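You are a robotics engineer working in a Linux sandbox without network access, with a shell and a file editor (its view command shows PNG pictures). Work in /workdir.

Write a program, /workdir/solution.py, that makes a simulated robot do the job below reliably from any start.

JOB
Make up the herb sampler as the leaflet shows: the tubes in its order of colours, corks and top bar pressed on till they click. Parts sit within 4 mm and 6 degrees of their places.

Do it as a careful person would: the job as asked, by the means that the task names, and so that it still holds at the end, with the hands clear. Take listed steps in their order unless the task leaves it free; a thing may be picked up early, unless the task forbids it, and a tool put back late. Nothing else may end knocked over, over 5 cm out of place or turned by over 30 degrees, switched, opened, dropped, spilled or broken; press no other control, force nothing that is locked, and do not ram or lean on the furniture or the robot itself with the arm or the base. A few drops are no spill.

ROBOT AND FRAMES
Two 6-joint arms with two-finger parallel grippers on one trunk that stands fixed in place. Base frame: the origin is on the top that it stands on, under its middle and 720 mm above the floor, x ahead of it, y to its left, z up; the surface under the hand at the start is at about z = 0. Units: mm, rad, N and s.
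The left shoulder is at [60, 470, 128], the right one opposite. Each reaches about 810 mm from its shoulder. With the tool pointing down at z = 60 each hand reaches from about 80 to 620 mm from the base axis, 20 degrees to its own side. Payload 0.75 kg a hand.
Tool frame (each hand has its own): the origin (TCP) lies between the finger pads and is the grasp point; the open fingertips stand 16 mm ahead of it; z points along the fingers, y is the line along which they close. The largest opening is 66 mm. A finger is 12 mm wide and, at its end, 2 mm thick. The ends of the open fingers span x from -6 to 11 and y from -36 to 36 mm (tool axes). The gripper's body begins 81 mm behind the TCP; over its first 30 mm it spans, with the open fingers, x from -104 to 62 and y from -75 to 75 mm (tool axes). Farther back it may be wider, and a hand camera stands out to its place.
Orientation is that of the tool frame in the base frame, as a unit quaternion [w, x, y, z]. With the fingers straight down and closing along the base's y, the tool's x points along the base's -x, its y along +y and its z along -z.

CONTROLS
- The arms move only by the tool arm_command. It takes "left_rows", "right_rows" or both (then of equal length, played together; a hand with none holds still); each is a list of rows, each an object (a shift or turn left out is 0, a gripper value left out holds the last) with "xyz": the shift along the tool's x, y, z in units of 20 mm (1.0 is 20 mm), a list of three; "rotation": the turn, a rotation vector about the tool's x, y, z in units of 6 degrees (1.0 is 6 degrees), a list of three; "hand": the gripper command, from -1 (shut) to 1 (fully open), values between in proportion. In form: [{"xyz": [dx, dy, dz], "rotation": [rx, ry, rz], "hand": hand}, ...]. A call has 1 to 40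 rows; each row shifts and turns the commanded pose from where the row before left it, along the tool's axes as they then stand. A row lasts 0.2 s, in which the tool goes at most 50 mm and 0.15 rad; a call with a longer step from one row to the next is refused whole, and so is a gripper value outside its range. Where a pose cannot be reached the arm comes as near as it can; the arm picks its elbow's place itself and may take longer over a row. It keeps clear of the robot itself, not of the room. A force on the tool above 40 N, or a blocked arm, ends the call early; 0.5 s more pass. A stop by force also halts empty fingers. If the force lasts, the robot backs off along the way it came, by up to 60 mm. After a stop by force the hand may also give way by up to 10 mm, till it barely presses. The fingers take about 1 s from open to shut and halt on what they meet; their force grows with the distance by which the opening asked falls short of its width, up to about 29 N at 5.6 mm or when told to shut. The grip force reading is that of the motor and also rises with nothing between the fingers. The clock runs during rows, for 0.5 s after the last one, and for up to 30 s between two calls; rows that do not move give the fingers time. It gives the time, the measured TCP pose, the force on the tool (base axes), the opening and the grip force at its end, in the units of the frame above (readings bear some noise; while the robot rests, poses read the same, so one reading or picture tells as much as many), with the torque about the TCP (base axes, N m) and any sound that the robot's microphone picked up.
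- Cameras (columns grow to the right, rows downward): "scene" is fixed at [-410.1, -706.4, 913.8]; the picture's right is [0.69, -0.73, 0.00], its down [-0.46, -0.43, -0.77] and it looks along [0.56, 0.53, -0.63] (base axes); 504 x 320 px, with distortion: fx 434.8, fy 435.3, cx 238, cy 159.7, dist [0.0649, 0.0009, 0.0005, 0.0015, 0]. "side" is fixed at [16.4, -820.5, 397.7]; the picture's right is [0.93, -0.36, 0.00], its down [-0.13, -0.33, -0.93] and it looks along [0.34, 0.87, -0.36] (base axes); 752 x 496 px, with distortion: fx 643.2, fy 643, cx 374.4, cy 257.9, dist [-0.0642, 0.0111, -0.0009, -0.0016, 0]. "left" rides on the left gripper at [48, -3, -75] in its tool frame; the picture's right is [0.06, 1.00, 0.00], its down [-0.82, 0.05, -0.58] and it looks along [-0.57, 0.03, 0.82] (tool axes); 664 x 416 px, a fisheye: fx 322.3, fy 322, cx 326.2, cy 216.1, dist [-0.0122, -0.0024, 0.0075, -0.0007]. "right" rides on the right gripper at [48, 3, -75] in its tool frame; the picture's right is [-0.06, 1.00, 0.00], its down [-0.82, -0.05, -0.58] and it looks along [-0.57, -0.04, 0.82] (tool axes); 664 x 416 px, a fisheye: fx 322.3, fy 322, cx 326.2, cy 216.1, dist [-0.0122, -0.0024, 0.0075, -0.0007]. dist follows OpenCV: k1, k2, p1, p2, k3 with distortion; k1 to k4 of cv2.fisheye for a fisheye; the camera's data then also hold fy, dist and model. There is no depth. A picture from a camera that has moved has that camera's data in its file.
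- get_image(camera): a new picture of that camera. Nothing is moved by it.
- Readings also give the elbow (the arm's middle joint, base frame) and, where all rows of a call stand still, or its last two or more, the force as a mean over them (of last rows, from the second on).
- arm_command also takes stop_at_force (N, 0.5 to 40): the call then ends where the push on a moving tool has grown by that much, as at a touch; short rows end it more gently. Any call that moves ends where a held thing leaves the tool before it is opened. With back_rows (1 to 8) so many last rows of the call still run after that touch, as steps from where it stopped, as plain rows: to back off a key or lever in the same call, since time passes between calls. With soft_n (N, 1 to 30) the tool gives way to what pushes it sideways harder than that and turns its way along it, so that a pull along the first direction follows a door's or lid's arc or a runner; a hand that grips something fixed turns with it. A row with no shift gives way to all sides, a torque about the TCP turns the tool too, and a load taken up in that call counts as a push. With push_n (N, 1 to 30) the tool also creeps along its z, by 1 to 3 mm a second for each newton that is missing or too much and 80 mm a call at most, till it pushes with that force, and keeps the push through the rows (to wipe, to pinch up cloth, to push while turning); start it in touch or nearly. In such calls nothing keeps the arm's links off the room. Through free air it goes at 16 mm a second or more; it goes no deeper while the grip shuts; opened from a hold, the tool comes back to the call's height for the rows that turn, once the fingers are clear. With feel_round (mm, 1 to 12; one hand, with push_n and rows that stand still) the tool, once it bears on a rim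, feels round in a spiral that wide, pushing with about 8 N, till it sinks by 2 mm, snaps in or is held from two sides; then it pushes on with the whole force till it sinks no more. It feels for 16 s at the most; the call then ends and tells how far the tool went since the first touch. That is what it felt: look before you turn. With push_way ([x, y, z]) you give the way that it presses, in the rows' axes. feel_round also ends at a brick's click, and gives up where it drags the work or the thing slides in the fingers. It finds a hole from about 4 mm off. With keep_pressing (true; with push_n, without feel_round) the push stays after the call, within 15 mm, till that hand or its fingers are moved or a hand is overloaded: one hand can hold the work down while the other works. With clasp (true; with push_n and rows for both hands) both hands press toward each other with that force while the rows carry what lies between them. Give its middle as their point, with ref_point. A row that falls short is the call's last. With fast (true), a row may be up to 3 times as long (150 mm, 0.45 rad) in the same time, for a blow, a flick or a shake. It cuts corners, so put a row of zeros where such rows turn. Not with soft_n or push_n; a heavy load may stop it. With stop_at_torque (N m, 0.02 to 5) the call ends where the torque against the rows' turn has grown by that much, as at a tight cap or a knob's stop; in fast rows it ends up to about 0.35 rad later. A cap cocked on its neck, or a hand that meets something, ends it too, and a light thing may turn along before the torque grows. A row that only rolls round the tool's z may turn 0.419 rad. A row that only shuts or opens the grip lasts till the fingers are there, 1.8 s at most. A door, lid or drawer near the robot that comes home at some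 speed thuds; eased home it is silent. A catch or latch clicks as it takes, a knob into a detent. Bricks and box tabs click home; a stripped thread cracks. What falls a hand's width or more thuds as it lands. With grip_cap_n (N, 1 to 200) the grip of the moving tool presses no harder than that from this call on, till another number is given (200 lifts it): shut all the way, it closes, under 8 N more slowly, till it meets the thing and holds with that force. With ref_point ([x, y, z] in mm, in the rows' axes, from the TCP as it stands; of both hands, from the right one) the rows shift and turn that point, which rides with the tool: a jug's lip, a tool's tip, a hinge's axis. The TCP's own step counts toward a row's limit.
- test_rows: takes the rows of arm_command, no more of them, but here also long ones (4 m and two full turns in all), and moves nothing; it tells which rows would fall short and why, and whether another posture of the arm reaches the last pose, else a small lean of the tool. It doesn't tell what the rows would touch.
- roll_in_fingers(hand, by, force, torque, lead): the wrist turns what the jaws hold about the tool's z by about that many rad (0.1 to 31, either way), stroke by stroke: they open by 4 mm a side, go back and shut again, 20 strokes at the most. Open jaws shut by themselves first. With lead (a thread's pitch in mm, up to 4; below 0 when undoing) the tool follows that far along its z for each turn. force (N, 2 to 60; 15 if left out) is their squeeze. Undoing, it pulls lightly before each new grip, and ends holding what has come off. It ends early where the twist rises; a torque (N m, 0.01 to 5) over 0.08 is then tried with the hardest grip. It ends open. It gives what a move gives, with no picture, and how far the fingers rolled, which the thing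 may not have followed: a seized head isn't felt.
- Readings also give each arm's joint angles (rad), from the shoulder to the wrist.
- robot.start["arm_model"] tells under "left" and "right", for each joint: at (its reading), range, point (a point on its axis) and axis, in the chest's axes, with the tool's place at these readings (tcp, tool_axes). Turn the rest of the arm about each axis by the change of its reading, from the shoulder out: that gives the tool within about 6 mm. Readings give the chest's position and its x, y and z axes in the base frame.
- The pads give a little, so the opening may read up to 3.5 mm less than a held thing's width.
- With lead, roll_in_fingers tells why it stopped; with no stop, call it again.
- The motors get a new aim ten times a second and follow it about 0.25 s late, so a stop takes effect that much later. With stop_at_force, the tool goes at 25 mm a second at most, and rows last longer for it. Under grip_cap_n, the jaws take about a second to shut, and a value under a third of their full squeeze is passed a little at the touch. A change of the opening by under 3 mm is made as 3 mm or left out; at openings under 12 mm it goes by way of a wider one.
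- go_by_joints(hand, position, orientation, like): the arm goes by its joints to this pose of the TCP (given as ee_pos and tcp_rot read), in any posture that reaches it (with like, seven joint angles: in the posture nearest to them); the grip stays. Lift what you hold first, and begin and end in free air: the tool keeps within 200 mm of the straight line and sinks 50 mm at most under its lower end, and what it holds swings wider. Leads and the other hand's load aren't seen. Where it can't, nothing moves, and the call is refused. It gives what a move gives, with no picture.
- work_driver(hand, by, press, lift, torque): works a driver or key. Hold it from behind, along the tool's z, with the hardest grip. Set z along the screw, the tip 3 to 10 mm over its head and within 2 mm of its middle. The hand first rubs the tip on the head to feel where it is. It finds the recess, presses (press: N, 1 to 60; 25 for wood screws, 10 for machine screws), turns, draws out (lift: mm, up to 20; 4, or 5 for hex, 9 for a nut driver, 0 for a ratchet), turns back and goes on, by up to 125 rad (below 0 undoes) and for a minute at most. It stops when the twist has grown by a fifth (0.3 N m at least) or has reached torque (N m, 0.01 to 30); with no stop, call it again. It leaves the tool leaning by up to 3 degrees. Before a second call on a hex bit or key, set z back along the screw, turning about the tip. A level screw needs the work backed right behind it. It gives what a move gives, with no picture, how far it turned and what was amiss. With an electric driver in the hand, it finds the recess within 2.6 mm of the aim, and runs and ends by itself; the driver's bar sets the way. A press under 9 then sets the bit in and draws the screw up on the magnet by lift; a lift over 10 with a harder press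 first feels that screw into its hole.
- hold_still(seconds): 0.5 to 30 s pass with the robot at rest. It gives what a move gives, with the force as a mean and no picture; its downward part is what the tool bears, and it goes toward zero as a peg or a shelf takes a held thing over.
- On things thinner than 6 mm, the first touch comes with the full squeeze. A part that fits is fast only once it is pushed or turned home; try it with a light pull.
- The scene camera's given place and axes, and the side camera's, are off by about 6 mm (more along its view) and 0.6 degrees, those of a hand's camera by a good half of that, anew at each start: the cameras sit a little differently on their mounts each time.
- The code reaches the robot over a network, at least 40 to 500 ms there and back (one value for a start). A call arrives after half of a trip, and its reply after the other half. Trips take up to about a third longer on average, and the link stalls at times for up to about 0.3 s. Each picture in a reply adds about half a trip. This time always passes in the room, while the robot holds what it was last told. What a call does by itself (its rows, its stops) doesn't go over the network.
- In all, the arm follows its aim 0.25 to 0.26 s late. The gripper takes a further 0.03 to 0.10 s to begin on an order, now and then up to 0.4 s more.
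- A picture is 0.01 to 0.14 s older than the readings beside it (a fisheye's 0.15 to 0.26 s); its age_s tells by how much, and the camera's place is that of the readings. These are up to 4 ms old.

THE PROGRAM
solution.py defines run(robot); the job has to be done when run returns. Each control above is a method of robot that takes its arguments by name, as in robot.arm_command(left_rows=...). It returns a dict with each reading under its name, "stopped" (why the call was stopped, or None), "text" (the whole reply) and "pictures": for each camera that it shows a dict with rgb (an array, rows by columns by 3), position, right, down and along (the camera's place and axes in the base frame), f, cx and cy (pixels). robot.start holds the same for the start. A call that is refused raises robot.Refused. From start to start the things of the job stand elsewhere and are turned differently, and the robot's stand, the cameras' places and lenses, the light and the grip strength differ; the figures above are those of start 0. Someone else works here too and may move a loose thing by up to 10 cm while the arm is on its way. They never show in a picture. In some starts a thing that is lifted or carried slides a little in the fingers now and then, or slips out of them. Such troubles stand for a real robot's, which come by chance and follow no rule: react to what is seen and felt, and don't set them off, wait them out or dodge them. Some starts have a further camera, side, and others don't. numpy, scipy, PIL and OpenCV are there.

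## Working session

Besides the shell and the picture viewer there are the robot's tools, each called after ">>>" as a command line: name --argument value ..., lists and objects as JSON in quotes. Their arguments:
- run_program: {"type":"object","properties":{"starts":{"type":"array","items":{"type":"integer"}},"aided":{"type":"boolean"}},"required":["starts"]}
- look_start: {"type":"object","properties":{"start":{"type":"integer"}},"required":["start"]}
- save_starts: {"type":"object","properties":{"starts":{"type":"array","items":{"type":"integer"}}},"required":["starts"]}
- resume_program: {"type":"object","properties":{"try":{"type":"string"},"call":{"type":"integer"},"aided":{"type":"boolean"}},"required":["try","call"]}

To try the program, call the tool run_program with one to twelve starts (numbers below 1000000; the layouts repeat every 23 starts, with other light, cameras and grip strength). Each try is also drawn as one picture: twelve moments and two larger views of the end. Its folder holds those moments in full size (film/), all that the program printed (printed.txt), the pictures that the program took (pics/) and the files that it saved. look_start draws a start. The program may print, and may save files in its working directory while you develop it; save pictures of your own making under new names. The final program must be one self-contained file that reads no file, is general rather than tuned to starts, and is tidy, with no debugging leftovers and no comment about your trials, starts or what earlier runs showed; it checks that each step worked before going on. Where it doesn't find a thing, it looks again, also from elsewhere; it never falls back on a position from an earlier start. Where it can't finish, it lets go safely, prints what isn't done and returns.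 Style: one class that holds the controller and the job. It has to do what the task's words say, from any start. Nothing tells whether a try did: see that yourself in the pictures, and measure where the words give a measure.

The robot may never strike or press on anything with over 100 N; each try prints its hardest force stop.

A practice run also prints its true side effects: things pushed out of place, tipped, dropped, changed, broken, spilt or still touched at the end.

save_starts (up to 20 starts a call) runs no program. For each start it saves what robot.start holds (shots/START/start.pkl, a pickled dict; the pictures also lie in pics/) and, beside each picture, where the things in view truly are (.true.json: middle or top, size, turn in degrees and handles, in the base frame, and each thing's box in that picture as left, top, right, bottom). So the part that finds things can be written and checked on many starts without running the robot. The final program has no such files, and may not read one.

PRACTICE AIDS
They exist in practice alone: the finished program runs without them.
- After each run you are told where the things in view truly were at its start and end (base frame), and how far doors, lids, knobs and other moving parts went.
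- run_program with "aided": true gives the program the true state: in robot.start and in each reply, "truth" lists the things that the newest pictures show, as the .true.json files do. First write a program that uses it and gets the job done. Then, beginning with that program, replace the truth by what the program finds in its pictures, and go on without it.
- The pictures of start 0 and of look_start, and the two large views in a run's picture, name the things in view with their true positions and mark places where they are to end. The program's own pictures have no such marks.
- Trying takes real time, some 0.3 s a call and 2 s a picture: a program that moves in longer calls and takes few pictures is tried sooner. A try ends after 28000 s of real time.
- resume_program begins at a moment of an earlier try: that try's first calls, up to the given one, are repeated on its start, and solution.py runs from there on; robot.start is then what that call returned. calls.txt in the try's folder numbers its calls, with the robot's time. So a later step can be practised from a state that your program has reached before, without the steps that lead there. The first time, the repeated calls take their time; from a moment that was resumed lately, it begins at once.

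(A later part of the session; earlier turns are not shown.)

>>> run_program --starts '[152,153,154,155,156,157,158,159,160,161,162,171]' --aided false

```text
start 152: the program ran to its end; ended at 935 s after 474 calls; force stops 0; side effects: none; picture: runs/035_start152/film.png
truly, at the start (base frame, mm): teak tube stand middle [340.0, 37.0, 73.0], turned -92.0 degrees; moringa tube middle [361.0, 402.0, 61.0], turned -88.0 degrees; roselle tube middle [301.0, 399.0, 61.0], turned -88.0 degrees; lemongrass tube middle [366.0, 286.0, 61.0], turned -88.0 degrees; blue pea tube middle [303.0, 341.0, 61.0], turned -88.0 degrees; turmeric tube middle [306.0, 283.0, 61.0], turned -88.0 degrees; basil tube middle [363.0, 344.0, 61.0], turned -88.0 degrees; cork middle [296.0, -215.0, 18.0], turned 98.0 degrees; cork middle [293.0, -283.0, 18.0], turned -24.0 degrees; cork middle [312.0, -326.0, 18.0], turned 98.0 degrees; cork middle [355.0, -207.0, 18.0], turned 98.0 degrees; cork middle [383.0, -254.0, 18.0], turned 12.0 degrees; cork middle [371.0, -318.0, 18.0], turned 98.0 degrees; top bar middle [444.0, 98.0, 8.0], turned -83.0 degrees; small parts board middle [334.0, -267.0, 3.0], turned -82.0 degrees; filling block middle [333.0, 343.0, 13.0], turned -88.0 degrees
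truly, at the end (base frame, mm): teak tube stand middle [340.0, 37.0, 73.0], turned -92.0 degrees; moringa tube middle [344.0, 142.0, 65.0], turned -152.0 degrees; roselle tube middle [343.0, 100.0, 65.0], turned -133.0 degrees; lemongrass tube middle [341.0, 58.0, 65.0], turned -118.0 degrees; blue pea tube middle [339.0, 16.0, 65.0], turned -136.0 degrees; turmeric tube middle [339.0, -26.0, 65.0], turned -101.0 degrees; basil tube middle [338.0, -68.0, 65.0], turned -129.0 degrees; cork middle [339.0, 16.0, 121.0], turned 109.0 degrees; cork middle [341.0, 58.0, 121.0], turned -49.0 degrees; cork middle [344.0, 142.0, 121.0], turned 111.0 degrees; cork middle [339.0, -26.0, 121.0], turned 119.0 degrees; cork middle [338.0, -68.0, 121.0], turned 37.0 degrees; cork middle [343.0, 100.0, 121.0], turned 144.0 degrees; top bar middle [340.0, 37.0, 142.0], turned -92.0 degrees; filling block middle [333.0, 343.0, 13.0], turned -88.0 degrees; tea towel middle [347.0, -479.0, 15.0], its own corners [[223.0, -441.0, 1.0], [210.0, -563.0, 1.0], [485.0, -576.0, 1.0], [500.0, -434.0, 1.0]], 44% lying open

start 153: the program ran to its end; ended at 1966 s after 1008 calls; force stops 0; side effects: tube bluepea broken; picture: runs/035_start153/film.png
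truly, at the start (base frame, mm): teak tube stand middle [324.0, 59.0, 73.0], turned -85.0 degrees; moringa tube middle [368.0, 406.0, 61.0], turned -74.0 degrees; roselle tube middle [310.0, 390.0, 61.0], turned -74.0 degrees; lemongrass tube middle [400.0, 295.0, 61.0], turned -74.0 degrees; blue pea tube middle [326.0, 334.0, 61.0], turned -74.0 degrees; turmeric tube middle [342.0, 278.0, 61.0], turned -74.0 degrees; basil tube middle [384.0, 351.0, 61.0], turned -74.0 degrees; cork middle [290.0, -137.0, 13.0], turned 167.0 degrees; cork middle [291.0, -240.0, 18.0], turned 83.0 degrees; cork middle [315.0, -341.0, 12.0], turned -175.0 degrees; cork middle [341.0, -169.0, 18.0], turned -165.0 degrees; cork middle [351.0, -247.0, 18.0], turned 83.0 degrees; cork middle [385.0, -302.0, 13.0], turned 107.0 degrees; top bar middle [444.0, 55.0, 8.0], turned -86.0 degrees; filling block middle [355.0, 342.0, 13.0], turned -74.0 degrees; sampler leaflet middle [607.0, 43.0, 133.0], turned -95.0 degrees
truly, at the end (base frame, mm): teak tube stand middle [324.0, 59.0, 73.0], turned -85.0 degrees; moringa tube middle [315.0, 164.0, 65.0], turned -133.0 degrees; roselle tube middle [319.0, 122.0, 65.0], turned -104.0 degrees; lemongrass tube middle [322.0, 79.0, 65.0], turned -97.0 degrees; blue pea tube middle [-8885.0, 8608.0, -60697.0], turned 104.0 degrees; turmeric tube middle [330.0, -3.0, 65.0], turned -95.0 degrees; basil tube middle [333.0, -45.0, 65.0], turned -109.0 degrees; cork middle [290.0, -137.0, 13.0], turned 167.0 degrees; cork middle [291.0, -240.0, 18.0], turned 83.0 degrees; cork middle [315.0, -341.0, 12.0], turned -175.0 degrees; cork middle [341.0, -169.0, 18.0], turned -165.0 degrees; cork middle [351.0, -247.0, 18.0], turned 83.0 degrees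; cork middle [385.0, -302.0, 13.0], turned 107.0 degrees; top bar middle [444.0, 55.0, 8.0], turned -86.0 degrees; filling block middle [355.0, 342.0, 13.0], turned -74.0 degrees; tea towel middle [347.0, -479.0, 15.0], its own corners [[223.0, -441.0, 1.0], [210.0, -563.0, 1.0], [485.0, -576.0, 1.0], [500.0, -434.0, 1.0]], 44% lying open
Stopped, because no tube is to be had. Not done: tube 4, cork 4, cork 5, cork 6, cork 3, cork 2, cork 1, top bar.

start 154: the program ran to its end; ended at 1056 s after 574 calls; force stops 0; side effects: none; picture: runs/035_start154/film.png
truly, at the start (base frame, mm): teak tube stand middle [286.0, -22.0, 73.0], turned -65.0 degrees; moringa tube middle [388.0, 319.0, 61.0], turned -105.0 degrees; roselle tube middle [330.0, 334.0, 61.0], turned -105.0 degrees; lemongrass tube middle [359.0, 207.0, 61.0], turned -105.0 degrees; blue pea tube middle [316.0, 278.0, 61.0], turned -105.0 degrees; turmeric tube middle [301.0, 222.0, 61.0], turned -105.0 degrees; basil tube middle [373.0, 263.0, 61.0], turned -105.0 degrees; cork middle [303.0, -214.0, 12.0], turned 95.0 degrees; cork middle [288.0, -317.0, 14.0], turned -105.0 degrees; cork middle [352.0, -351.0, 18.0], turned 168.0 degrees; cork middle [407.0, -247.0, 18.0], turned 83.0 degrees; cork middle [401.0, -302.0, 18.0], turned 83.0 degrees; cork middle [377.0, -391.0, 12.0], turned -91.0 degrees; top bar middle [439.0, 5.0, 8.0], turned -94.0 degrees; small parts board middle [371.0, -299.0, 3.0], turned -97.0 degrees; filling block middle [345.0, 270.0, 13.0], turned -105.0 degrees
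truly, at the end (base frame, mm): teak tube stand middle [286.0, -22.0, 73.0], turned -65.0 degrees; moringa tube middle [241.0, 73.0, 65.0], turned -144.0 degrees; roselle tube middle [259.0, 36.0, 65.0], turned -140.0 degrees; lemongrass tube middle [277.0, -3.0, 65.0], turned -113.0 degrees; blue pea tube middle [294.0, -40.0, 65.0], turned -133.0 degrees; turmeric tube middle [313.0, -78.0, 65.0], turned -154.0 degrees; basil tube middle [330.0, -116.0, 65.0], turned -152.0 degrees; cork middle [294.0, -40.0, 121.0], turned 135.0 degrees; cork middle [241.0, 73.0, 121.0], turned 58.0 degrees; cork middle [277.0, -3.0, 121.0], turned -99.0 degrees; cork middle [313.0, -78.0, 121.0], turned 120.0 degrees; cork middle [330.0, -116.0, 121.0], turned 143.0 degrees; cork middle [259.0, 36.0, 121.0], turned -96.0 degrees; top bar middle [286.0, -22.0, 142.0], turned -65.0 degrees; filling block middle [344.0, 271.0, 13.0], turned -105.0 degrees; small parts board middle [371.0, -299.0, 3.0], turned -97.0 degrees

start 155: the program ran to its end; ended at 1008 s after 591 calls; force stops 0; side effects: none; picture: runs/035_start155/film.png
truly, at the start (base frame, mm): teak tube stand middle [352.0, 26.0, 73.0], turned -102.0 degrees; moringa tube middle [354.0, 403.0, 61.0], turned -63.0 degrees; roselle tube middle [300.0, 376.0, 61.0], turned -63.0 degrees; lemongrass tube middle [406.0, 300.0, 61.0], turned -63.0 degrees; blue pea tube middle [327.0, 324.0, 61.0], turned -63.0 degrees; turmeric tube middle [353.0, 273.0, 61.0], turned -63.0 degrees; basil tube middle [380.0, 352.0, 61.0], turned -63.0 degrees; cork middle [308.0, -194.0, 18.0], turned 90.0 degrees; cork middle [320.0, -256.0, 18.0], turned 141.0 degrees; cork middle [298.0, -356.0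, 13.0], turned 2.0 degrees; cork middle [377.0, -145.0, 13.0], turned -18.0 degrees; cork middle [413.0, -225.0, 14.0], turned -78.0 degrees; cork middle [368.0, -306.0, 18.0], turned 90.0 degrees; top bar middle [463.0, -135.0, 8.0], turned -87.0 degrees; small parts board middle [338.0, -250.0, 3.0], turned -90.0 degrees; filling block middle [353.0, 338.0, 13.0], turned -63.0 degrees
truly, at the end (base frame, mm): teak tube stand middle [352.0, 26.0, 73.0], turned -102.0 degrees; moringa tube middle [373.0, 129.0, 65.0], turned -136.0 degrees; roselle tube middle [364.0, 88.0, 65.0], turned -113.0 degrees; lemongrass tube middle [356.0, 47.0, 65.0], turned -94.0 degrees; blue pea tube middle [347.0, 6.0, 65.0], turned -121.0 degrees; turmeric tube middle [340.0, -35.0, 65.0], turned -85.0 degrees; basil tube middle [331.0, -77.0, 65.0], turned -144.0 degrees; cork middle [347.0, 6.0, 121.0], turned 106.0 degrees; cork middle [340.0, -35.0, 121.0], turned 165.0 degrees; cork middle [373.0, 129.0, 121.0], turned -47.0 degrees; cork middle [356.0, 47.0, 121.0], turned 58.0 degrees; cork middle [364.0, 88.0, 121.0], turned -39.0 degrees; cork middle [331.0, -77.0, 121.0], turned 112.0 degrees; top bar middle [352.0, 26.0, 142.0], turned -102.0 degrees; filling block middle [353.0, 338.0, 13.0], turned -63.0 degrees; tea towel middle [347.0, -479.0, 15.0], its own corners [[223.0, -441.0, 1.0], [210.0, -563.0, 1.0], [485.0, -576.0, 1.0], [500.0, -434.0, 1.0]], 44% lying open

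start 156: the program ran to its end; ended at 2134 s after 1178 calls; force stops 0; side effects: none; picture: runs/035_start156/film.png
truly, at the start (base frame, mm): teak tube stand middle [283.0, 67.0, 73.0], turned -104.0 degrees; moringa tube middle [378.0, 391.0, 61.0], turned -94.0 degrees; roselle tube middle [318.0, 396.0, 61.0], turned -94.0 degrees; lemongrass tube middle [370.0, 276.0, 61.0], turned -94.0 degrees; blue pea tube middle [314.0, 338.0, 61.0], turned -94.0 degrees; turmeric tube middle [310.0, 280.0, 61.0], turned -94.0 degrees; basil tube middle [374.0, 334.0, 61.0], turned -94.0 degrees; cork middle [294.0, -207.0, 18.0], turned 23.0 degrees; cork middle [310.0, -255.0, 18.0], turned 87.0 degrees; cork middle [255.0, -318.0, 13.0], turned -89.0 degrees; cork middle [372.0, -202.0, 18.0], turned 87.0 degrees; cork middle [386.0, -244.0, 18.0], turned 5.0 degrees; cork middle [410.0, -353.0, 13.0], turned -131.0 degrees; top bar middle [443.0, 13.0, 8.0], turned -88.0 degrees; small parts board middle [340.0, -256.0, 3.0], turned -93.0 degrees; filling block middle [344.0, 336.0, 13.0], turned -94.0 degrees
truly, at the end (base frame, mm): teak tube stand middle [283.0, 67.0, 73.0], turned -104.0 degrees; moringa tube middle [308.0, 169.0, 65.0], turned -169.0 degrees; roselle tube middle [298.0, 128.0, 65.0], turned -153.0 degrees; lemongrass tube middle [288.0, 87.0, 65.0], turned -106.0 degrees; blue pea tube middle [278.0, 46.0, 65.0], turned -156.0 degrees; turmeric tube middle [268.0, 6.0, 65.0], turned -131.0 degrees; basil tube middle [258.0, -35.0, 65.0], turned -145.0 degrees; cork middle [268.0, 6.0, 121.0], turned 21.0 degrees; cork middle [288.0, 87.0, 121.0], turned 124.0 degrees; cork middle [298.0, 128.0, 121.0],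 turned -56.0 degrees; cork middle [278.0, 46.0, 121.0], turned 63.0 degrees; cork middle [258.0, -35.0, 121.0], turned 33.0 degrees; cork middle [308.0, 169.0, 121.0], turned 78.0 degrees; top bar middle [464.0, -57.0, 15.0], turned -80.0 degrees; filling block middle [343.0, 336.0, 13.0], turned -94.0 degrees; tea towel middle [347.0, -479.0, 15.0], its own corners [[223.0, -441.0, 1.0], [210.0, -563.0, 1.0], [485.0, -576.0, 1.0], [499.0, -434.0, 1.0]], 44% lying open
Stopped, because the top bar is not where it was. Not done: top bar.

start 157: the program ran to its end; ended at 3440 s after 1892 calls; force stops 0; side effects: tube bluepea is still touched; picture: runs/035_start157/film.png
truly, at the start (base frame, mm): teak tube stand middle [327.0, 44.0, 73.0], turned -94.0 degrees; moringa tube middle [368.0, 373.0, 61.0], turned -90.0 degrees; roselle tube middle [308.0, 373.0, 61.0], turned -90.0 degrees; lemongrass tube middle [368.0, 257.0, 61.0], turned -90.0 degrees; blue pea tube middle [308.0, 315.0, 61.0], turned -90.0 degrees; turmeric tube middle [308.0, 257.0, 61.0], turned -90.0 degrees; basil tube middle [368.0, 315.0, 61.0], turned -90.0 degrees; cork middle [287.0, -147.0, 12.0], turned 84.0 degrees; cork middle [303.0, -265.0, 18.0], turned 99.0 degrees; cork middle [269.0, -345.0, 13.0], turned -70.0 degrees; cork middle [366.0, -195.0, 18.0], turned -34.0 degrees; cork middle [362.0, -255.0, 18.0], turned 99.0 degrees; cork middle [424.0, -342.0, 13.0], turned 54.0 degrees; top bar middle [443.0, 130.0, 8.0], turned -87.0 degrees; small parts board middle [332.0, -260.0, 3.0], turned -81.0 degrees; filling block middle [338.0, 315.0, 13.0], turned -90.0 degrees
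truly, at the end (base frame, mm): teak tube stand middle [215.0, 53.0, 40.0], turned -94.0 degrees; moringa tube middle [207.0, 161.0, 27.0], turned -73.0 degrees; roselle tube middle [215.0, 118.0, 35.0], turned -90.0 degrees; lemongrass tube middle [202.0, 78.0, 27.0], turned -87.0 degrees; blue pea tube middle [199.0, 125.0, 156.0], turned -63.0 degrees; turmeric tube middle [205.0, -10.0, 34.0], turned -91.0 degrees; basil tube middle [199.0, -51.0, 30.0], turned -86.0 degrees; cork middle [287.0, -147.0, 12.0], turned 84.0 degrees; cork middle [303.0, -265.0, 18.0], turned 99.0 degrees; cork middle [269.0, -345.0, 13.0], turned -70.0 degrees; cork middle [366.0, -195.0, 18.0], turned -34.0 degrees; cork middle [362.0, -255.0, 18.0], turned 99.0 degrees; cork middle [424.0, -342.0, 13.0], turned 54.0 degrees; top bar middle [443.0, 130.0, 8.0], turned -87.0 degrees; tea towel middle [347.0, -479.0, 15.0], its own corners [[223.0, -441.0, 1.0], [210.0, -563.0, 1.0], [485.0, -576.0, 1.0], [499.0, -434.0, 1.0]], 44% lying open; small parts board middle [332.0, -260.0, 3.0], turned -81.0 degrees
Stopped, because the stand is not to be seen. Not done: tube 4, cork 4, cork 5, cork 6, cork 3, cork 2, cork 1, top bar.
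The hands are not clear, because the stand is not to be seen.

start 158: the program ran to its end; ended at 992 s after 580 calls; force stops 0; side effects: none; picture: runs/035_start158/film.png
truly, at the start (base frame, mm): teak tube stand middle [354.0, 17.0, 73.0], turned -92.0 degrees; moringa tube middle [379.0, 409.0, 61.0], turned -80.0 degrees; roselle tube middle [320.0, 399.0, 61.0], turned -80.0 degrees; lemongrass tube middle [399.0, 295.0, 61.0], turned -80.0 degrees; blue pea tube middle [330.0, 342.0, 61.0], turned -80.0 degrees; turmeric tube middle [340.0, 284.0, 61.0], turned -80.0 degrees; basil tube middle [389.0, 352.0, 61.0], turned -80.0 degrees; cork middle [287.0, -191.0, 18.0], turned 41.0 degrees; cork middle [404.0, -313.0, 12.0], turned 161.0 degrees; cork middle [301.0, -346.0, 13.0], turned -2.0 degrees; cork middle [337.0, -195.0, 18.0], turned -79.0 degrees; cork middle [420.0, -198.0, 13.0], turned 82.0 degrees; cork middle [353.0, -294.0, 18.0], turned 4.0 degrees; top bar middle [435.0, 29.0, 8.0], turned -89.0 degrees; small parts board middle [338.0, -250.0, 3.0], turned -90.0 degrees; filling block middle [360.0, 347.0, 13.0], turned -80.0 degrees
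truly, at the end (base frame, mm): teak tube stand middle [354.0, 16.0, 73.0], turned -92.0 degrees; moringa tube middle [359.0, 121.0, 65.0], turned -147.0 degrees; roselle tube middle [358.0, 79.0, 65.0], turned -127.0 degrees; lemongrass tube middle [355.0, 37.0, 65.0], turned -101.0 degrees; blue pea tube middle [354.0, -5.0, 65.0], turned -131.0 degrees; turmeric tube middle [351.0, -47.0, 65.0], turned -97.0 degrees; basil tube middle [350.0, -88.0, 65.0], turned -122.0 degrees; cork middle [354.0, -5.0, 121.0], turned 78.0 degrees; cork middle [355.0, 37.0, 121.0], turned -167.0 degrees; cork middle [359.0, 121.0, 121.0], turned 4.0 degrees; cork middle [351.0, -47.0, 121.0], turned -52.0 degrees; cork middle [358.0, 79.0, 121.0], turned -92.0 degrees; cork middle [350.0, -88.0, 121.0], turned 31.0 degrees; top bar middle [354.0, 16.0, 142.0], turned -92.0 degrees; filling block middle [359.0, 347.0, 13.0], turned -80.0 degrees; tea towel middle [347.0, -479.0, 15.0], its own corners [[223.0, -441.0, 1.0], [210.0, -563.0, 1.0], [485.0, -576.0, 1.0], [499.0, -434.0, 1.0]], 44% lying open

start 159: the program ran to its end; ended at 828 s after 481 calls; force stops 0; side effects: none; picture: runs/035_start159/film.png
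truly, at the start (base frame, mm): teak tube stand middle [334.0, 23.0, 73.0], turned -88.0 degrees; moringa tube middle [405.0, 388.0, 61.0], turned -101.0 degrees; roselle tube middle [346.0, 399.0, 61.0], turned -101.0 degrees; lemongrass tube middle [383.0, 274.0, 61.0], turned -101.0 degrees; blue pea tube middle [335.0, 342.0, 61.0], turned -101.0 degrees; turmeric tube middle [324.0, 285.0, 61.0], turned -101.0 degrees; basil tube middle [394.0, 331.0, 61.0], turned -101.0 degrees; cork middle [280.0, -201.0, 18.0], turned 46.0 degrees; cork middle [404.0, -254.0, 12.0], turned 11.0 degrees; cork middle [305.0, -322.0, 18.0], turned 97.0 degrees; cork middle [361.0, -206.0, 18.0], turned 97.0 degrees; cork middle [361.0, -299.0, 18.0], turned 31.0 degrees; cork middle [375.0, -355.0, 13.0], turned 29.0 degrees; top bar middle [438.0, 32.0, 8.0], turned -88.0 degrees; filling block middle [364.0, 337.0, 13.0], turned -101.0 degrees; sampler leaflet middle [583.0, 83.0, 133.0], turned -92.0 degrees
truly, at the end (base frame, mm): teak tube stand middle [253.0, 42.0, 73.0], turned -81.0 degrees; moringa tube middle [237.0, 146.0, 65.0], turned -154.0 degrees; roselle tube middle [243.0, 105.0, 65.0], turned -153.0 degrees; lemongrass tube middle [250.0, 63.0, 65.0], turned -151.0 degrees; blue pea tube middle [255.0, 22.0, 65.0], turned -142.0 degrees; turmeric tube middle [262.0, -20.0, 65.0], turned -117.0 degrees; basil tube middle [268.0, -62.0, 65.0], turned -144.0 degrees; cork middle [255.0, 22.0, 121.0], turned 64.0 degrees; cork middle [268.0, -62.0, 121.0], turned 47.0 degrees; cork middle [243.0, 105.0, 121.0], turned 119.0 degrees; cork middle [262.0, -20.0, 121.0], turned 127.0 degrees; cork middle [250.0, 63.0, 121.0], turned 69.0 degrees; cork middle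 [237.0, 146.0, 121.0], turned -163.0 degrees; top bar middle [253.0, 42.0, 142.0], turned -81.0 degrees; filling block middle [364.0, 337.0, 13.0], turned -101.0 degrees; tea towel middle [347.0, -479.0, 15.0], its own corners [[223.0, -441.0, 1.0], [210.0, -563.0, 1.0], [485.0, -576.0, 1.0], [499.0, -434.0, 1.0]], 44% lying open

start 160: the program ran to its end; ended at 866 s after 514 calls; force stops 0; side effects: none; picture: runs/035_start160/film.png
truly, at the start (base frame, mm): teak tube stand middle [335.0, -33.0, 73.0], turned -93.0 degrees; moringa tube middle [386.0, 327.0, 61.0], turned -105.0 degrees; roselle tube middle [328.0, 343.0, 61.0], turned -105.0 degrees; lemongrass tube middle [357.0, 215.0, 61.0], turned -105.0 degrees; blue pea tube middle [314.0, 287.0, 61.0], turned -105.0 degrees; turmeric tube middle [299.0, 231.0, 61.0], turned -105.0 degrees; basil tube middle [371.0, 271.0, 61.0], turned -105.0 degrees; cork middle [264.0, -238.0, 13.0], turned 90.0 degrees; cork middle [308.0, -300.0, 18.0], turned 90.0 degrees; cork middle [308.0, -356.0, 18.0], turned 90.0 degrees; cork middle [410.0, -219.0, 13.0], turned -63.0 degrees; cork middle [368.0, -300.0, 18.0], turned 90.0 degrees; cork middle [403.0, -385.0, 12.0], turned -89.0 degrees; top bar middle [422.0, -6.0, 8.0], turned -88.0 degrees; small parts board middle [338.0, -300.0, 3.0], turned -90.0 degrees; filling block middle [342.0, 279.0, 13.0], turned -105.0 degrees
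truly, at the end (base frame, mm): teak tube stand middle [335.0, -33.0, 73.0], turned -93.0 degrees; moringa tube middle [340.0, 72.0, 65.0], turned -158.0 degrees; roselle tube middle [338.0, 30.0, 65.0], turned -144.0 degrees; lemongrass tube middle [336.0, -11.0, 65.0], turned -142.0 degrees; blue pea tube middle [333.0, -53.0, 65.0], turned -151.0 degrees; turmeric tube middle [331.0, -96.0, 65.0], turned -154.0 degrees; basil tube middle [329.0, -138.0, 65.0], turned -77.0 degrees; cork middle [340.0, 72.0, 121.0], turned -147.0 degrees; cork middle [333.0, -53.0, 121.0], turned 112.0 degrees; cork middle [329.0, -138.0, 121.0], turned 121.0 degrees; cork middle [338.0, 30.0, 121.0], turned 20.0 degrees; cork middle [331.0, -96.0, 121.0], turned 117.0 degrees; cork middle [336.0, -11.0, 121.0], turned -107.0 degrees; top bar middle [335.0, -33.0, 142.0], turned -93.0 degrees; filling block middle [342.0, 280.0, 13.0], turned -105.0 degrees; small parts board middle [338.0, -300.0, 3.0], turned -90.0 degrees

start 161: the program ran to its end; ended at 771 s after 478 calls; force stops 0; side effects: none; picture: runs/035_start161/film.png
truly, at the start (base frame, mm): teak tube stand middle [313.0, -10.0, 73.0], turned 88.0 degrees; moringa tube middle [370.0, 336.0, 61.0], turned -84.0 degrees; roselle tube middle [310.0, 330.0, 61.0], turned -84.0 degrees; lemongrass tube middle [381.0, 220.0, 61.0], turned -84.0 degrees; blue pea tube middle [316.0, 272.0, 61.0], turned -84.0 degrees; turmeric tube middle [322.0, 214.0, 61.0], turned -84.0 degrees; basil tube middle [376.0, 278.0, 61.0], turned -84.0 degrees; cork middle [290.0, -252.0, 18.0], turned 151.0 degrees; cork middle [286.0, -308.0, 18.0], turned -117.0 degrees; cork middle [337.0, -383.0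, 18.0], turned 120.0 degrees; cork middle [414.0, -268.0, 13.0], turned -95.0 degrees; cork middle [367.0, -323.0, 18.0], turned 90.0 degrees; cork middle [388.0, -386.0, 18.0], turned -179.0 degrees; top bar middle [446.0, -20.0, 8.0], turned 96.0 degrees; filling block middle [346.0, 275.0, 13.0], turned -84.0 degrees; small parts board middle [337.0, -323.0, 3.0], turned -90.0 degrees
truly, at the end (base frame, mm): teak tube stand middle [313.0, -10.0, 73.0], turned 88.0 degrees; moringa tube middle [309.0, -115.0, 65.0], turned -138.0 degrees; roselle tube middle [311.0, -73.0, 65.0], turned -116.0 degrees; lemongrass tube middle [312.0, -31.0, 65.0], turned -63.0 degrees; blue pea tube middle [313.0, 11.0, 65.0], turned -108.0 degrees; turmeric tube middle [315.0, 53.0, 65.0], turned -102.0 degrees; basil tube middle [316.0, 95.0, 65.0], turned -130.0 degrees; cork middle [312.0, -31.0, 121.0], turned 165.0 degrees; cork middle [311.0, -73.0, 121.0], turned -95.0 degrees; cork middle [313.0, 11.0, 121.0], turned -169.0 degrees; cork middle [316.0, 95.0, 121.0], turned -17.0 degrees; cork middle [309.0, -115.0, 121.0], turned 122.0 degrees; cork middle [315.0, 53.0, 121.0], turned -75.0 degrees; top bar middle [313.0, -10.0, 142.0], turned 88.0 degrees; small parts board middle [337.0, -323.0, 3.0], turned -90.0 degrees; filling block middle [344.0, 275.0, 13.0], turned -84.0 degrees

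start 162: the program ran to its end; ended at 949 s after 574 calls; force stops 0; side effects: none; picture: runs/035_start162/film.png
truly, at the start (base frame, mm): teak tube stand middle [326.0, 93.0, 73.0], turned -90.0 degrees; moringa tube middle [399.0, 431.0, 61.0], turned -86.0 degrees; roselle tube middle [339.0, 427.0, 61.0], turned -86.0 degrees; lemongrass tube middle [407.0, 315.0, 61.0], turned -86.0 degrees; blue pea tube middle [343.0, 369.0, 61.0], turned -86.0 degrees; turmeric tube middle [347.0, 311.0, 61.0], turned -86.0 degrees; basil tube middle [403.0, 373.0, 61.0], turned -86.0 degrees; cork middle [326.0, -107.0, 13.0], turned 147.0 degrees; cork middle [308.0, -200.0, 18.0], turned 90.0 degrees; cork middle [317.0, -273.0, 18.0], turned -172.0 degrees; cork middle [360.0, -145.0, 18.0], turned 16.0 degrees; cork middle [368.0, -200.0, 18.0], turned 90.0 degrees; cork middle [368.0, -256.0, 18.0], turned 90.0 degrees; top bar middle [416.0, -37.0, 8.0], turned 92.0 degrees; filling block middle [373.0, 371.0, 13.0], turned -86.0 degrees; small parts board middle [338.0, -200.0, 3.0], turned -90.0 degrees
truly, at the end (base frame, mm): teak tube stand middle [326.0, 93.0, 73.0], turned -90.0 degrees; moringa tube middle [326.0, 198.0, 65.0], turned -154.0 degrees; roselle tube middle [326.0, 156.0, 65.0], turned -138.0 degrees; lemongrass tube middle [326.0, 114.0, 65.0], turned -107.0 degrees; blue pea tube middle [327.0, 72.0, 65.0], turned -143.0 degrees; turmeric tube middle [327.0, 30.0, 65.0], turned -101.0 degrees; basil tube middle [327.0, -12.0, 65.0], turned -130.0 degrees; cork middle [326.0, 198.0, 121.0], turned 160.0 degrees; cork middle [327.0, -12.0, 121.0], turned 104.0 degrees; cork middle [326.0, 156.0, 121.0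], turned -151.0 degrees; cork middle [327.0, 72.0, 121.0], turned -17.0 degrees; cork middle [327.0, 30.0, 121.0], turned 110.0 degrees; cork middle [326.0, 114.0, 121.0], turned 143.0 degrees; top bar middle [326.0, 93.0, 142.0], turned 90.0 degrees; tea towel middle [347.0, -429.0, 15.0], its own corners [[223.0, -391.0, 1.0], [210.0, -513.0, 1.0], [485.0, -526.0, 1.0], [500.0, -384.0, 1.0]], 44% lying open; filling block middle [373.0, 371.0, 13.0], turned -86.0 degrees

start 171: the program ran to its end; ended at 802 s after 505 calls; force stops 0; side effects: none; picture: runs/035_start171/film.png
truly, at the start (base frame, mm): teak tube stand middle [349.0, 16.0, 73.0], turned -95.0 degrees; moringa tube middle [353.0, 378.0, 61.0], turned -90.0 degrees; roselle tube middle [293.0, 379.0, 61.0], turned -90.0 degrees; lemongrass tube middle [353.0, 262.0, 61.0], turned -90.0 degrees; blue pea tube middle [293.0, 321.0, 61.0], turned -90.0 degrees; turmeric tube middle [293.0, 263.0, 61.0], turned -90.0 degrees; basil tube middle [353.0, 320.0, 61.0], turned -90.0 degrees; cork middle [277.0, -186.0, 13.0], turned -142.0 degrees; cork middle [311.0, -260.0, 18.0], turned 16.0 degrees; cork middle [336.0, -344.0, 18.0], turned 174.0 degrees; cork middle [368.0, -215.0, 18.0], turned 95.0 degrees; cork middle [389.0, -257.0, 18.0], turned 72.0 degrees; cork middle [271.0, -319.0, 12.0], turned 17.0 degrees; top bar middle [441.0, 144.0, 8.0], turned -92.0 degrees; small parts board middle [344.0, -273.0, 3.0], turned -85.0 degrees; filling block middle [323.0, 321.0, 13.0], turned -90.0 degrees
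truly, at the end (base frame, mm): teak tube stand middle [349.0, 16.0, 73.0], turned -95.0 degrees; moringa tube middle [359.0, 120.0, 65.0], turned -153.0 degrees; roselle tube middle [354.0, 79.0, 65.0], turned -134.0 degrees; lemongrass tube middle [351.0, 36.0, 65.0], turned -105.0 degrees; blue pea tube middle [347.0, -5.0, 65.0], turned -143.0 degrees; turmeric tube middle [343.0, -47.0, 65.0], turned -99.0 degrees; basil tube middle [340.0, -89.0, 65.0], turned -128.0 degrees; cork middle [359.0, 120.0, 121.0], turned -158.0 degrees; cork middle [340.0, -89.0, 121.0], turned 31.0 degrees; cork middle [354.0, 79.0, 121.0], turned -97.0 degrees; cork middle [347.0, -5.0, 121.0], turned 66.0 degrees; cork middle [343.0, -47.0, 121.0], turned 95.0 degrees; cork middle [351.0, 36.0, 121.0], turned 37.0 degrees; top bar middle [349.0, 16.0, 142.0], turned -95.0 degrees; filling block middle [322.0, 321.0, 13.0], turned -90.0 degrees; tea towel middle [347.0, -479.0, 15.0], its own corners [[223.0, -441.0, 1.0], [210.0, -563.0, 1.0], [485.0, -576.0, 1.0], [500.0, -434.0, 1.0]], 44% lying open
```

```bash
cd /workdir
cd dev; cat lg.sh; for s in 153 156 157; do echo == $s; grep -E "TROUBLE|SOUND|STOPPED" ../runs/035_start$s/log.txt | grep -v snap | cut -c1-190 | head -14; done
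```

```text
#!/bin/bash
# lg.sh run 'start pattern' [lines] : the log from the first match on, without the small stuff
awk "/$2/{p=1} p" /workdir/runs/$1/log.txt | grep -vE "${4:-track v[0-9]* .-?0\.[0-9], -?0\.[0-9], -?0\.[0-9]\]|^ |^Trace|^$}" | sed -E 's/^\[([0-9]*) [0-9]*s\] +/\1 /' | cut -c1-150 | head -${3:-60}
== 153
[173 299s] STOPPED arm_command stopped in row 6 (left hand): the held thing left the tool; the commanded pose is now the measured one
[173 299s] TROUBLE in take tube([332.1, 334.6, 61.1] t0) plan(L [-26, 10, 0] c0) : the tube has slipped out of the fingers
[226 386s] SOUND heard: crash
[236 400s] TROUBLE in put tube 4 : tube 4 is not in its place
[328 570s] TROUBLE in put tube 4 : no tube is to be had
[402 707s] TROUBLE in put tube 4 : no tube is to be had
[476 843s] TROUBLE in put tube 4 : no tube is to be had
[551 981s] TROUBLE in put tube 4 : no tube is to be had
[627 1123s] TROUBLE in put tube 4 : no tube is to be had
[703 1287s] TROUBLE in put tube 4 : no tube is to be had
[779 1456s] TROUBLE in put tube 4 : no tube is to be had
[855 1624s] TROUBLE in put tube 4 : no tube is to be had
[931 1793s] TROUBLE in put tube 4 : no tube is to be had
[1007 1960s] TROUBLE in put tube 4 : no tube is to be had
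== 156
[488 868s] TROUBLE in take top bar([443.2, 18.2, 7.4] t0) plan(L [272, 18, 0] c2) : the fingers missed the top bar
[516 928s] TROUBLE in take top bar([467.2, -61.8, 8.9] t0) plan(R [100, 18, 0] c10) : the top bar is not where it was
[597 1071s] TROUBLE in put top bar : no top bar is to be had
[663 1179s] TROUBLE in take top bar([459.1, -57.2, 8.4] t0) plan(R [100, 26, 0] c7) : the top bar is not where it was
[744 1331s] TROUBLE in put top bar : no top bar is to be had
[759 1361s] TROUBLE in take top bar([468.4, -61.1, 7.9] t0) plan(R [100, 18, 0] c16) : the top bar is not where it was
[840 1516s] TROUBLE in put top bar : no top bar is to be had
[915 1651s] TROUBLE in put top bar : no top bar is to be had
[991 1790s] TROUBLE in put top bar : no top bar is to be had
[1067 1925s] TROUBLE in put top bar : no top bar is to be had
[1143 2063s] TROUBLE in put top bar : no top bar is to be had
[1177 2127s] TROUBLE in take top bar([468.2, -61.6, 8.8] t0) plan(R [100, 18, 0] c30) : the top bar is not where it was
== 157
[157 261s] STOPPED arm_command stopped in row 6 (left hand): the held thing left the tool; the commanded pose is now the measured one
[157 261s] TROUBLE in take tube([303.3, 258.0, 59.3] t0) plan(L [-56, 18, 0] c1) : the tube has slipped out of the fingers
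[191 321s] STOPPED arm_command stopped in row 6 (left hand): the held thing left the tool; the commanded pose is now the measured one
[191 321s] TROUBLE in take tube([304.0, 316.2, 59.9] t0) plan(L [-32, 10, 0] c0) : the tube has slipped out of the fingers
[283 458s] TROUBLE in insert L [-21.0, 0.0, 10.0] : the tube does not go in
[374 592s] TROUBLE in insert L [-21.0, 0.0, 10.0] : the tube does not go in
[465 723s] TROUBLE in insert L [-21.0, 0.0, 10.0] : the tube does not go in
[470 728s] TROUBLE in insert L [-21.0, 0.0, 10.0] : the stand is not where it was
[549 872s] TROUBLE in survey_stand  : the stand is not to be seen
[628 1030s] TROUBLE in survey_stand  : the stand is not to be seen
[707 1192s] TROUBLE in survey_stand  : the stand is not to be seen
[786 1354s] TROUBLE in survey_stand  : the stand is not to be seen
[865 1516s] TROUBLE in survey_stand  : the stand is not to be seen
[944 1676s] TROUBLE in survey_stand  : the stand is not to be seen
```

```bash
cd /workdir/dev; ./lg.sh 035_start153 '^.16[0-9] ' 62 '^ |^Trace|^$|CHECK'
```

```text
160 ease [-0.8, 0.2, -8.9, 0.4] -> [0.1, -0.6, 1.7, 0.4]
161 ease [0.1, -0.6, -4.8, 0.4] -> [-0.6, 0.7, -2.7, 0.4]
164 opening 36.70 36.6 0.1
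165 > inspect tube 5
167 track v167 [0.2, 0.0, 0.0][0.0, 0.0, 0.0] fit(46 0.94)
167 measure v167 tube 5 [-0.1, 0.5, 0.9][0.1, 0.3, 0.0]
167 > put tube 4
167 > take tube([332.1, 334.6, 61.1] t0) plan(L [-26, 10, 0] c0)
170 locate v170 tube([333.0, 334.2, 60.2] t0) -> True
172 opening 0 23.7 33.4
173 STOPPED arm_command stopped in row 6 (left hand): the held thing left the tool; the commanded pose is now the measured one
173 TROUBLE in take tube([332.1, 334.6, 61.1] t0) plan(L [-26, 10, 0] c0) : the tube has slipped out of the fingers
173 > recover 
175 > put tube 4
178 find_tubes v178 -> [tube([332.9, 333.2, 61.1] t0) tube([348.1, 334.7, 63.1] t31)]
178 > take tube([348.1, 334.7, 63.1] t31) plan(L [5, 34, 0] c5)
181 locate v181 tube([348.3, 336.8, 62.3] t28) -> True
184 locate v184 tube([348.3, 336.8, 62.3] t28) -> False
186 opening 0 24.1 32.8
188 carry L [24] 52 0.80 -> 14
188 > insert L [-21.0, 0.0, 10.0]
190 track v190 [-0.0, 0.0, -0.0][-0.0, -0.0, 0.0] fit(38 0.78)
190 load v190 L True [-4.8, 0.3, 1.8][-0.1, -2.4, 0.0]
193 track v193 [0.0, -0.0, 0.0][-0.0, 0.0, 0.0] fit(38 0.76)
193 load v193 L False [0.0, 0.0, 0.0][0.0, 0.0, 0.0]
194 ease [1.0, 2.8, -7.2, -0.7] -> [0.6, 3.2, -6.9, -0.3]
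195 ease [0.6, 3.2, -6.9, -0.3] -> [-1.7, 3.0, -6.2, 0.4]
196 ease [-1.7, 3.0, -6.2, 0.4] -> [-1.2, 2.1, -6.2, 0.3]
197 ease [-1.2, 2.1, -6.2, 0.3] -> [-0.8, 1.0, -6.5, 0.3]
198 ease [-0.8, 1.0, -6.5, 0.3] -> [-0.4, 0.3, -6.4, 0.3]
199 ease [-0.4, 0.3, -6.4, 0.3] -> [-1.0, 0.6, -6.1, -0.7]
200 ease [-1.0, 0.6, -15.1, -0.7] -> [-3.7, 2.2, -14.2, -0.7]
201 wring [2.4, 0.9, -2.0, -0.4]
202 ease [-6.1, 1.3, -2.0, -0.3] -> [-4.4, 0.0, -2.1, -0.1]
203 wring [-4.0, 0.8, -0.2, -0.6]
204 ease [-0.3, -0.8, -2.0, 0.5] -> [-0.4, -1.0, -1.9, 0.5]
205 ease [-0.4, -1.0, -2.0, 0.5] -> [-0.8, -0.8, -1.7, -0.7]
206 ease [-0.8, -0.8, -2.0, -0.7] -> [-0.5, -0.8, -1.9, -0.9]
207 ease [-0.5, -0.8, -2.0, -0.9] -> [-0.1, -0.2, -1.7, -0.1]
210 track v210 [0.1, -0.2, 0.0][0.0, -0.0, -0.0] fit(36 0.73)
210 load v210 L True [-3.0, -1.2, -0.4][0.4, -1.8, -0.0]
213 track v213 [0.1, 0.1, 0.0][0.0, 0.0, -0.0] fit(38 0.76)
213 load v213 L True [-0.3, -0.1, -0.6][0.1, -0.3, -0.0]
214 ease [-0.3, -0.4, -3.0, -0.3] -> [-0.9, 0.7, -2.5, -0.2]
215 ease [-0.9, 0.7, -2.5, -0.2] -> [-0.9, 1.0, -2.4, -0.2]
216 ease [-0.9, 1.0, -2.4, -0.2] -> [-0.9, 1.1, -2.2, 0.4]
217 ease [-0.9, 1.1, -2.2, 0.4] -> [-0.8, 1.1, -2.1, 0.4]
218 ease [-0.8, 1.1, -2.1, 0.4] -> [-0.6, 0.7, -1.8, 0.4]
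219 ease [-0.6, 0.7, -1.8, 0.4] -> [0.3, -1.0, -1.5, -0.3]
220 ease [0.3, -1.0, -10.5, -0.3] -> [-2.0, 2.7, -8.7, -0.5]
221 wring [-4.3, 5.4, -13.5, -1.0]
224 opening 36.30 36.3 0.0
225 > inspect tube 4
226 SOUND heard: crash
227 track v227 [-0.2, 0.0, 0.0][-0.0, -0.0, 0.0] fit(54 0.98)
227 measure v227 tube 4 None
230 track v230 [0.1, -0.4, -0.1][-0.0, -0.0, -0.1] fit(149 0.86)
230 measure v230 tube 4 None
233 track v233 [-0.3, -0.0, 0.0][-0.0, 0.0, -0.0] fit(91 0.70)
233 measure v233 tube 4 None
236 track v236 [-0.0, 0.1, -0.0][0.0, -0.0, 0.0] fit(84 0.86)
236 measure v236 tube 4 None
```

```bash
cd /workdir/dev; ./lg.sh 035_start157 '^.18[3-9] ' 62 '^ |^Trace|^$|CHECK'
```

```text
183 > inspect tube 5
185 track v185 [0.0, -0.1, -0.0][-0.0, -0.0, -0.0] fit(43 0.80)
185 measure v185 tube 5 [-0.6, 0.2, -1.3][0.3, 0.8, 0.0]
185 > put tube 4
185 > take tube([304.0, 316.2, 59.9] t0) plan(L [-32, 10, 0] c0)
188 locate v188 tube([304.7, 315.1, 58.1] t0) -> True
190 opening 0 23.9 33.1
191 STOPPED arm_command stopped in row 6 (left hand): the held thing left the tool; the commanded pose is now the measured one
191 TROUBLE in take tube([304.0, 316.2, 59.9] t0) plan(L [-32, 10, 0] c0) : the tube has slipped out of the fingers
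191 > recover 
193 > put tube 4
196 find_tubes v196 -> [tube([307.0, 313.9, 53.0] t4)]
196 > take tube([307.0, 313.9, 53.0] t4) plan(L [-32, 10, 0] c6)
199 locate v199 tube([305.0, 314.7, 48.3] t4) -> True
201 opening 0 23.5 32.7
203 carry L [24] 52 0.80 -> 13
203 > insert L [-21.0, 0.0, 10.0]
205 track v205 [-0.1, 0.1, -0.0][-0.0, 0.0, 0.0] fit(50 0.93)
205 load v205 L True [-4.6, 0.9, 0.1][-0.5, -2.7, 0.0]
208 track v208 [-0.0, -0.1, 0.0][-0.0, 0.0, 0.0] fit(44 0.81)
208 load v208 L True [-0.3, 0.1, 0.9][0.0, 0.0, -0.0]
209 ease [-0.7, -0.5, -4.6, -0.3] -> [-1.0, -0.1, 0.8, -0.2]
210 ease [-1.0, -0.1, 0.8, -0.2] -> [1.3, 1.4, 0.7, 0.8]
211 ease [1.3, 1.4, 0.7, 0.8] -> [-0.1, -0.5, 1.7, 0.2]
212 ease [-0.1, -0.5, -7.3, 0.2] -> [0.7, -1.4, 1.5, 0.1]
213 ease [0.7, -1.4, -5.0, 0.1] -> [0.3, -0.8, -0.5, -0.8]
217 track v217 [0.0, 0.0, -0.0][-0.0, -0.0, 0.0] fit(45 0.85)
217 load v217 L True [6.1, 0.7, -1.5][-0.5, 3.3, 0.1]
220 track v220 [-0.0, -0.1, -0.0][-0.0, 0.0, 0.0] fit(42 0.79)
220 load v220 L True [1.2, -0.1, -0.7][0.1, 1.3, -0.0]
221 ease [-0.3, -2.1, 2.5, 0.3] -> [0.7, -1.5, 1.8, -0.1]
222 ease [0.7, -1.5, 1.8, -0.1] -> [0.5, 0.7, -1.6, -0.2]
223 ease [0.5, 0.7, -1.6, -0.2] -> [1.1, -0.6, 4.2, -0.0]
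224 ease [1.1, -0.6, 4.2, -0.0] -> [0.1, -0.0, 1.9, -0.1]
225 ease [0.1, -0.0, -7.1, -0.1] -> [-0.9, 0.6, -1.5, -0.1]
226 ease [-0.9, 0.6, -6.0, -0.1] -> [-0.1, -0.6, 2.0, 0.1]
230 track v230 [-0.1, 0.0, -0.0][-0.0, -0.0, -0.0] fit(43 0.81)
230 load v230 L True [4.5, 0.6, -0.3][-0.4, 2.0, 0.1]
233 track v233 [0.1, 0.0, -0.0][-0.0, 0.0, 0.0] fit(45 0.88)
233 load v233 L True [1.2, -0.0, -0.2][0.1, 1.6, -0.0]
234 ease [-1.2, -1.5, -0.3, 0.3] -> [-1.2, 0.7, -0.3, 0.3]
235 ease [-1.2, 0.7, -0.3, 0.3] -> [-0.5, 0.9, -0.4, 0.3]
236 ease [-0.5, 0.9, -0.4, 0.3] -> [0.7, -1.2, -0.8, -1.0]
237 ease [0.7, -1.2, -0.8, -1.0] -> [1.3, 0.3, 0.1, -0.4]
238 ease [1.3, 0.3, 0.1, -0.4] -> [1.7, -0.9, 0.3, 0.0]
239 ease [1.7, -0.9, 0.3, 0.0] -> [1.1, -0.9, -0.0, -0.0]
240 ease [1.1, -0.9, -9.0, -0.0] -> [-1.6, 2.2, -2.4, 0.0]
241 wring [0.0, -0.1, -2.0, -1.0]
242 ease [-1.6, 2.3, -6.0, 1.0] -> [-0.3, 1.2, -1.6, -0.3]
246 track v246 [0.0, 0.1, 0.0][0.0, -0.0, -0.0] fit(40 0.82)
246 load v246 L True [4.9, 0.3, -0.9][-0.2, 3.1, 0.0]
249 track v249 [-0.2, -0.1, 0.0][0.0, -0.0, -0.0] fit(39 0.80)
249 load v249 L True [0.2, 0.0, 0.7][-0.0, 0.3, -0.0]
250 ease [0.4, -1.2, -1.4, -0.3] -> [0.4, -0.7, -0.2, 1.1]
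251 ease [0.4, -0.7, -0.2, 1.1] -> [0.1, -0.2, 0.8, 0.5]
252 ease [0.1, -0.2, -8.2, 0.5] -> [-1.0, 1.6, -2.4, -0.6]
253 wring [-0.1, 1.1, -2.9, 0.3]
254 ease [-0.8, 0.6, -6.0, -0.9] -> [-0.3, -0.1, 0.4, 0.0]
258 track v258 [-0.1, 0.1, 0.0][0.0, -0.0, -0.0] fit(41 0.84)
258 load v258 L True [3.4, 0.3, -1.0][-0.2, 2.0, 0.0]
261 track v261 [-0.1, -0.1, 0.0][0.0, 0.0, 0.0] fit(43 0.88)
261 load v261 L True [0.1, 0.0, 0.3][-0.0, 0.2, 0.0]
```

```bash
cd /workdir/dev; rm -f /tmp/a.png; python3 show.py 3 0.8 035_start157:188,196,199,205,208,217 && cp /tmp/a.png /tmp/b.png;  python3 show.py 3 0.8 035_start153:178,181,184,190,193,213; python3 -c "
import cv2,numpy as np
cv2.imwrite('/tmp/a.png',np.vstack([cv2.imread('/tmp/b.png'),cv2.imread('/tmp/a.png')]))"
```

```text
(no output)
```

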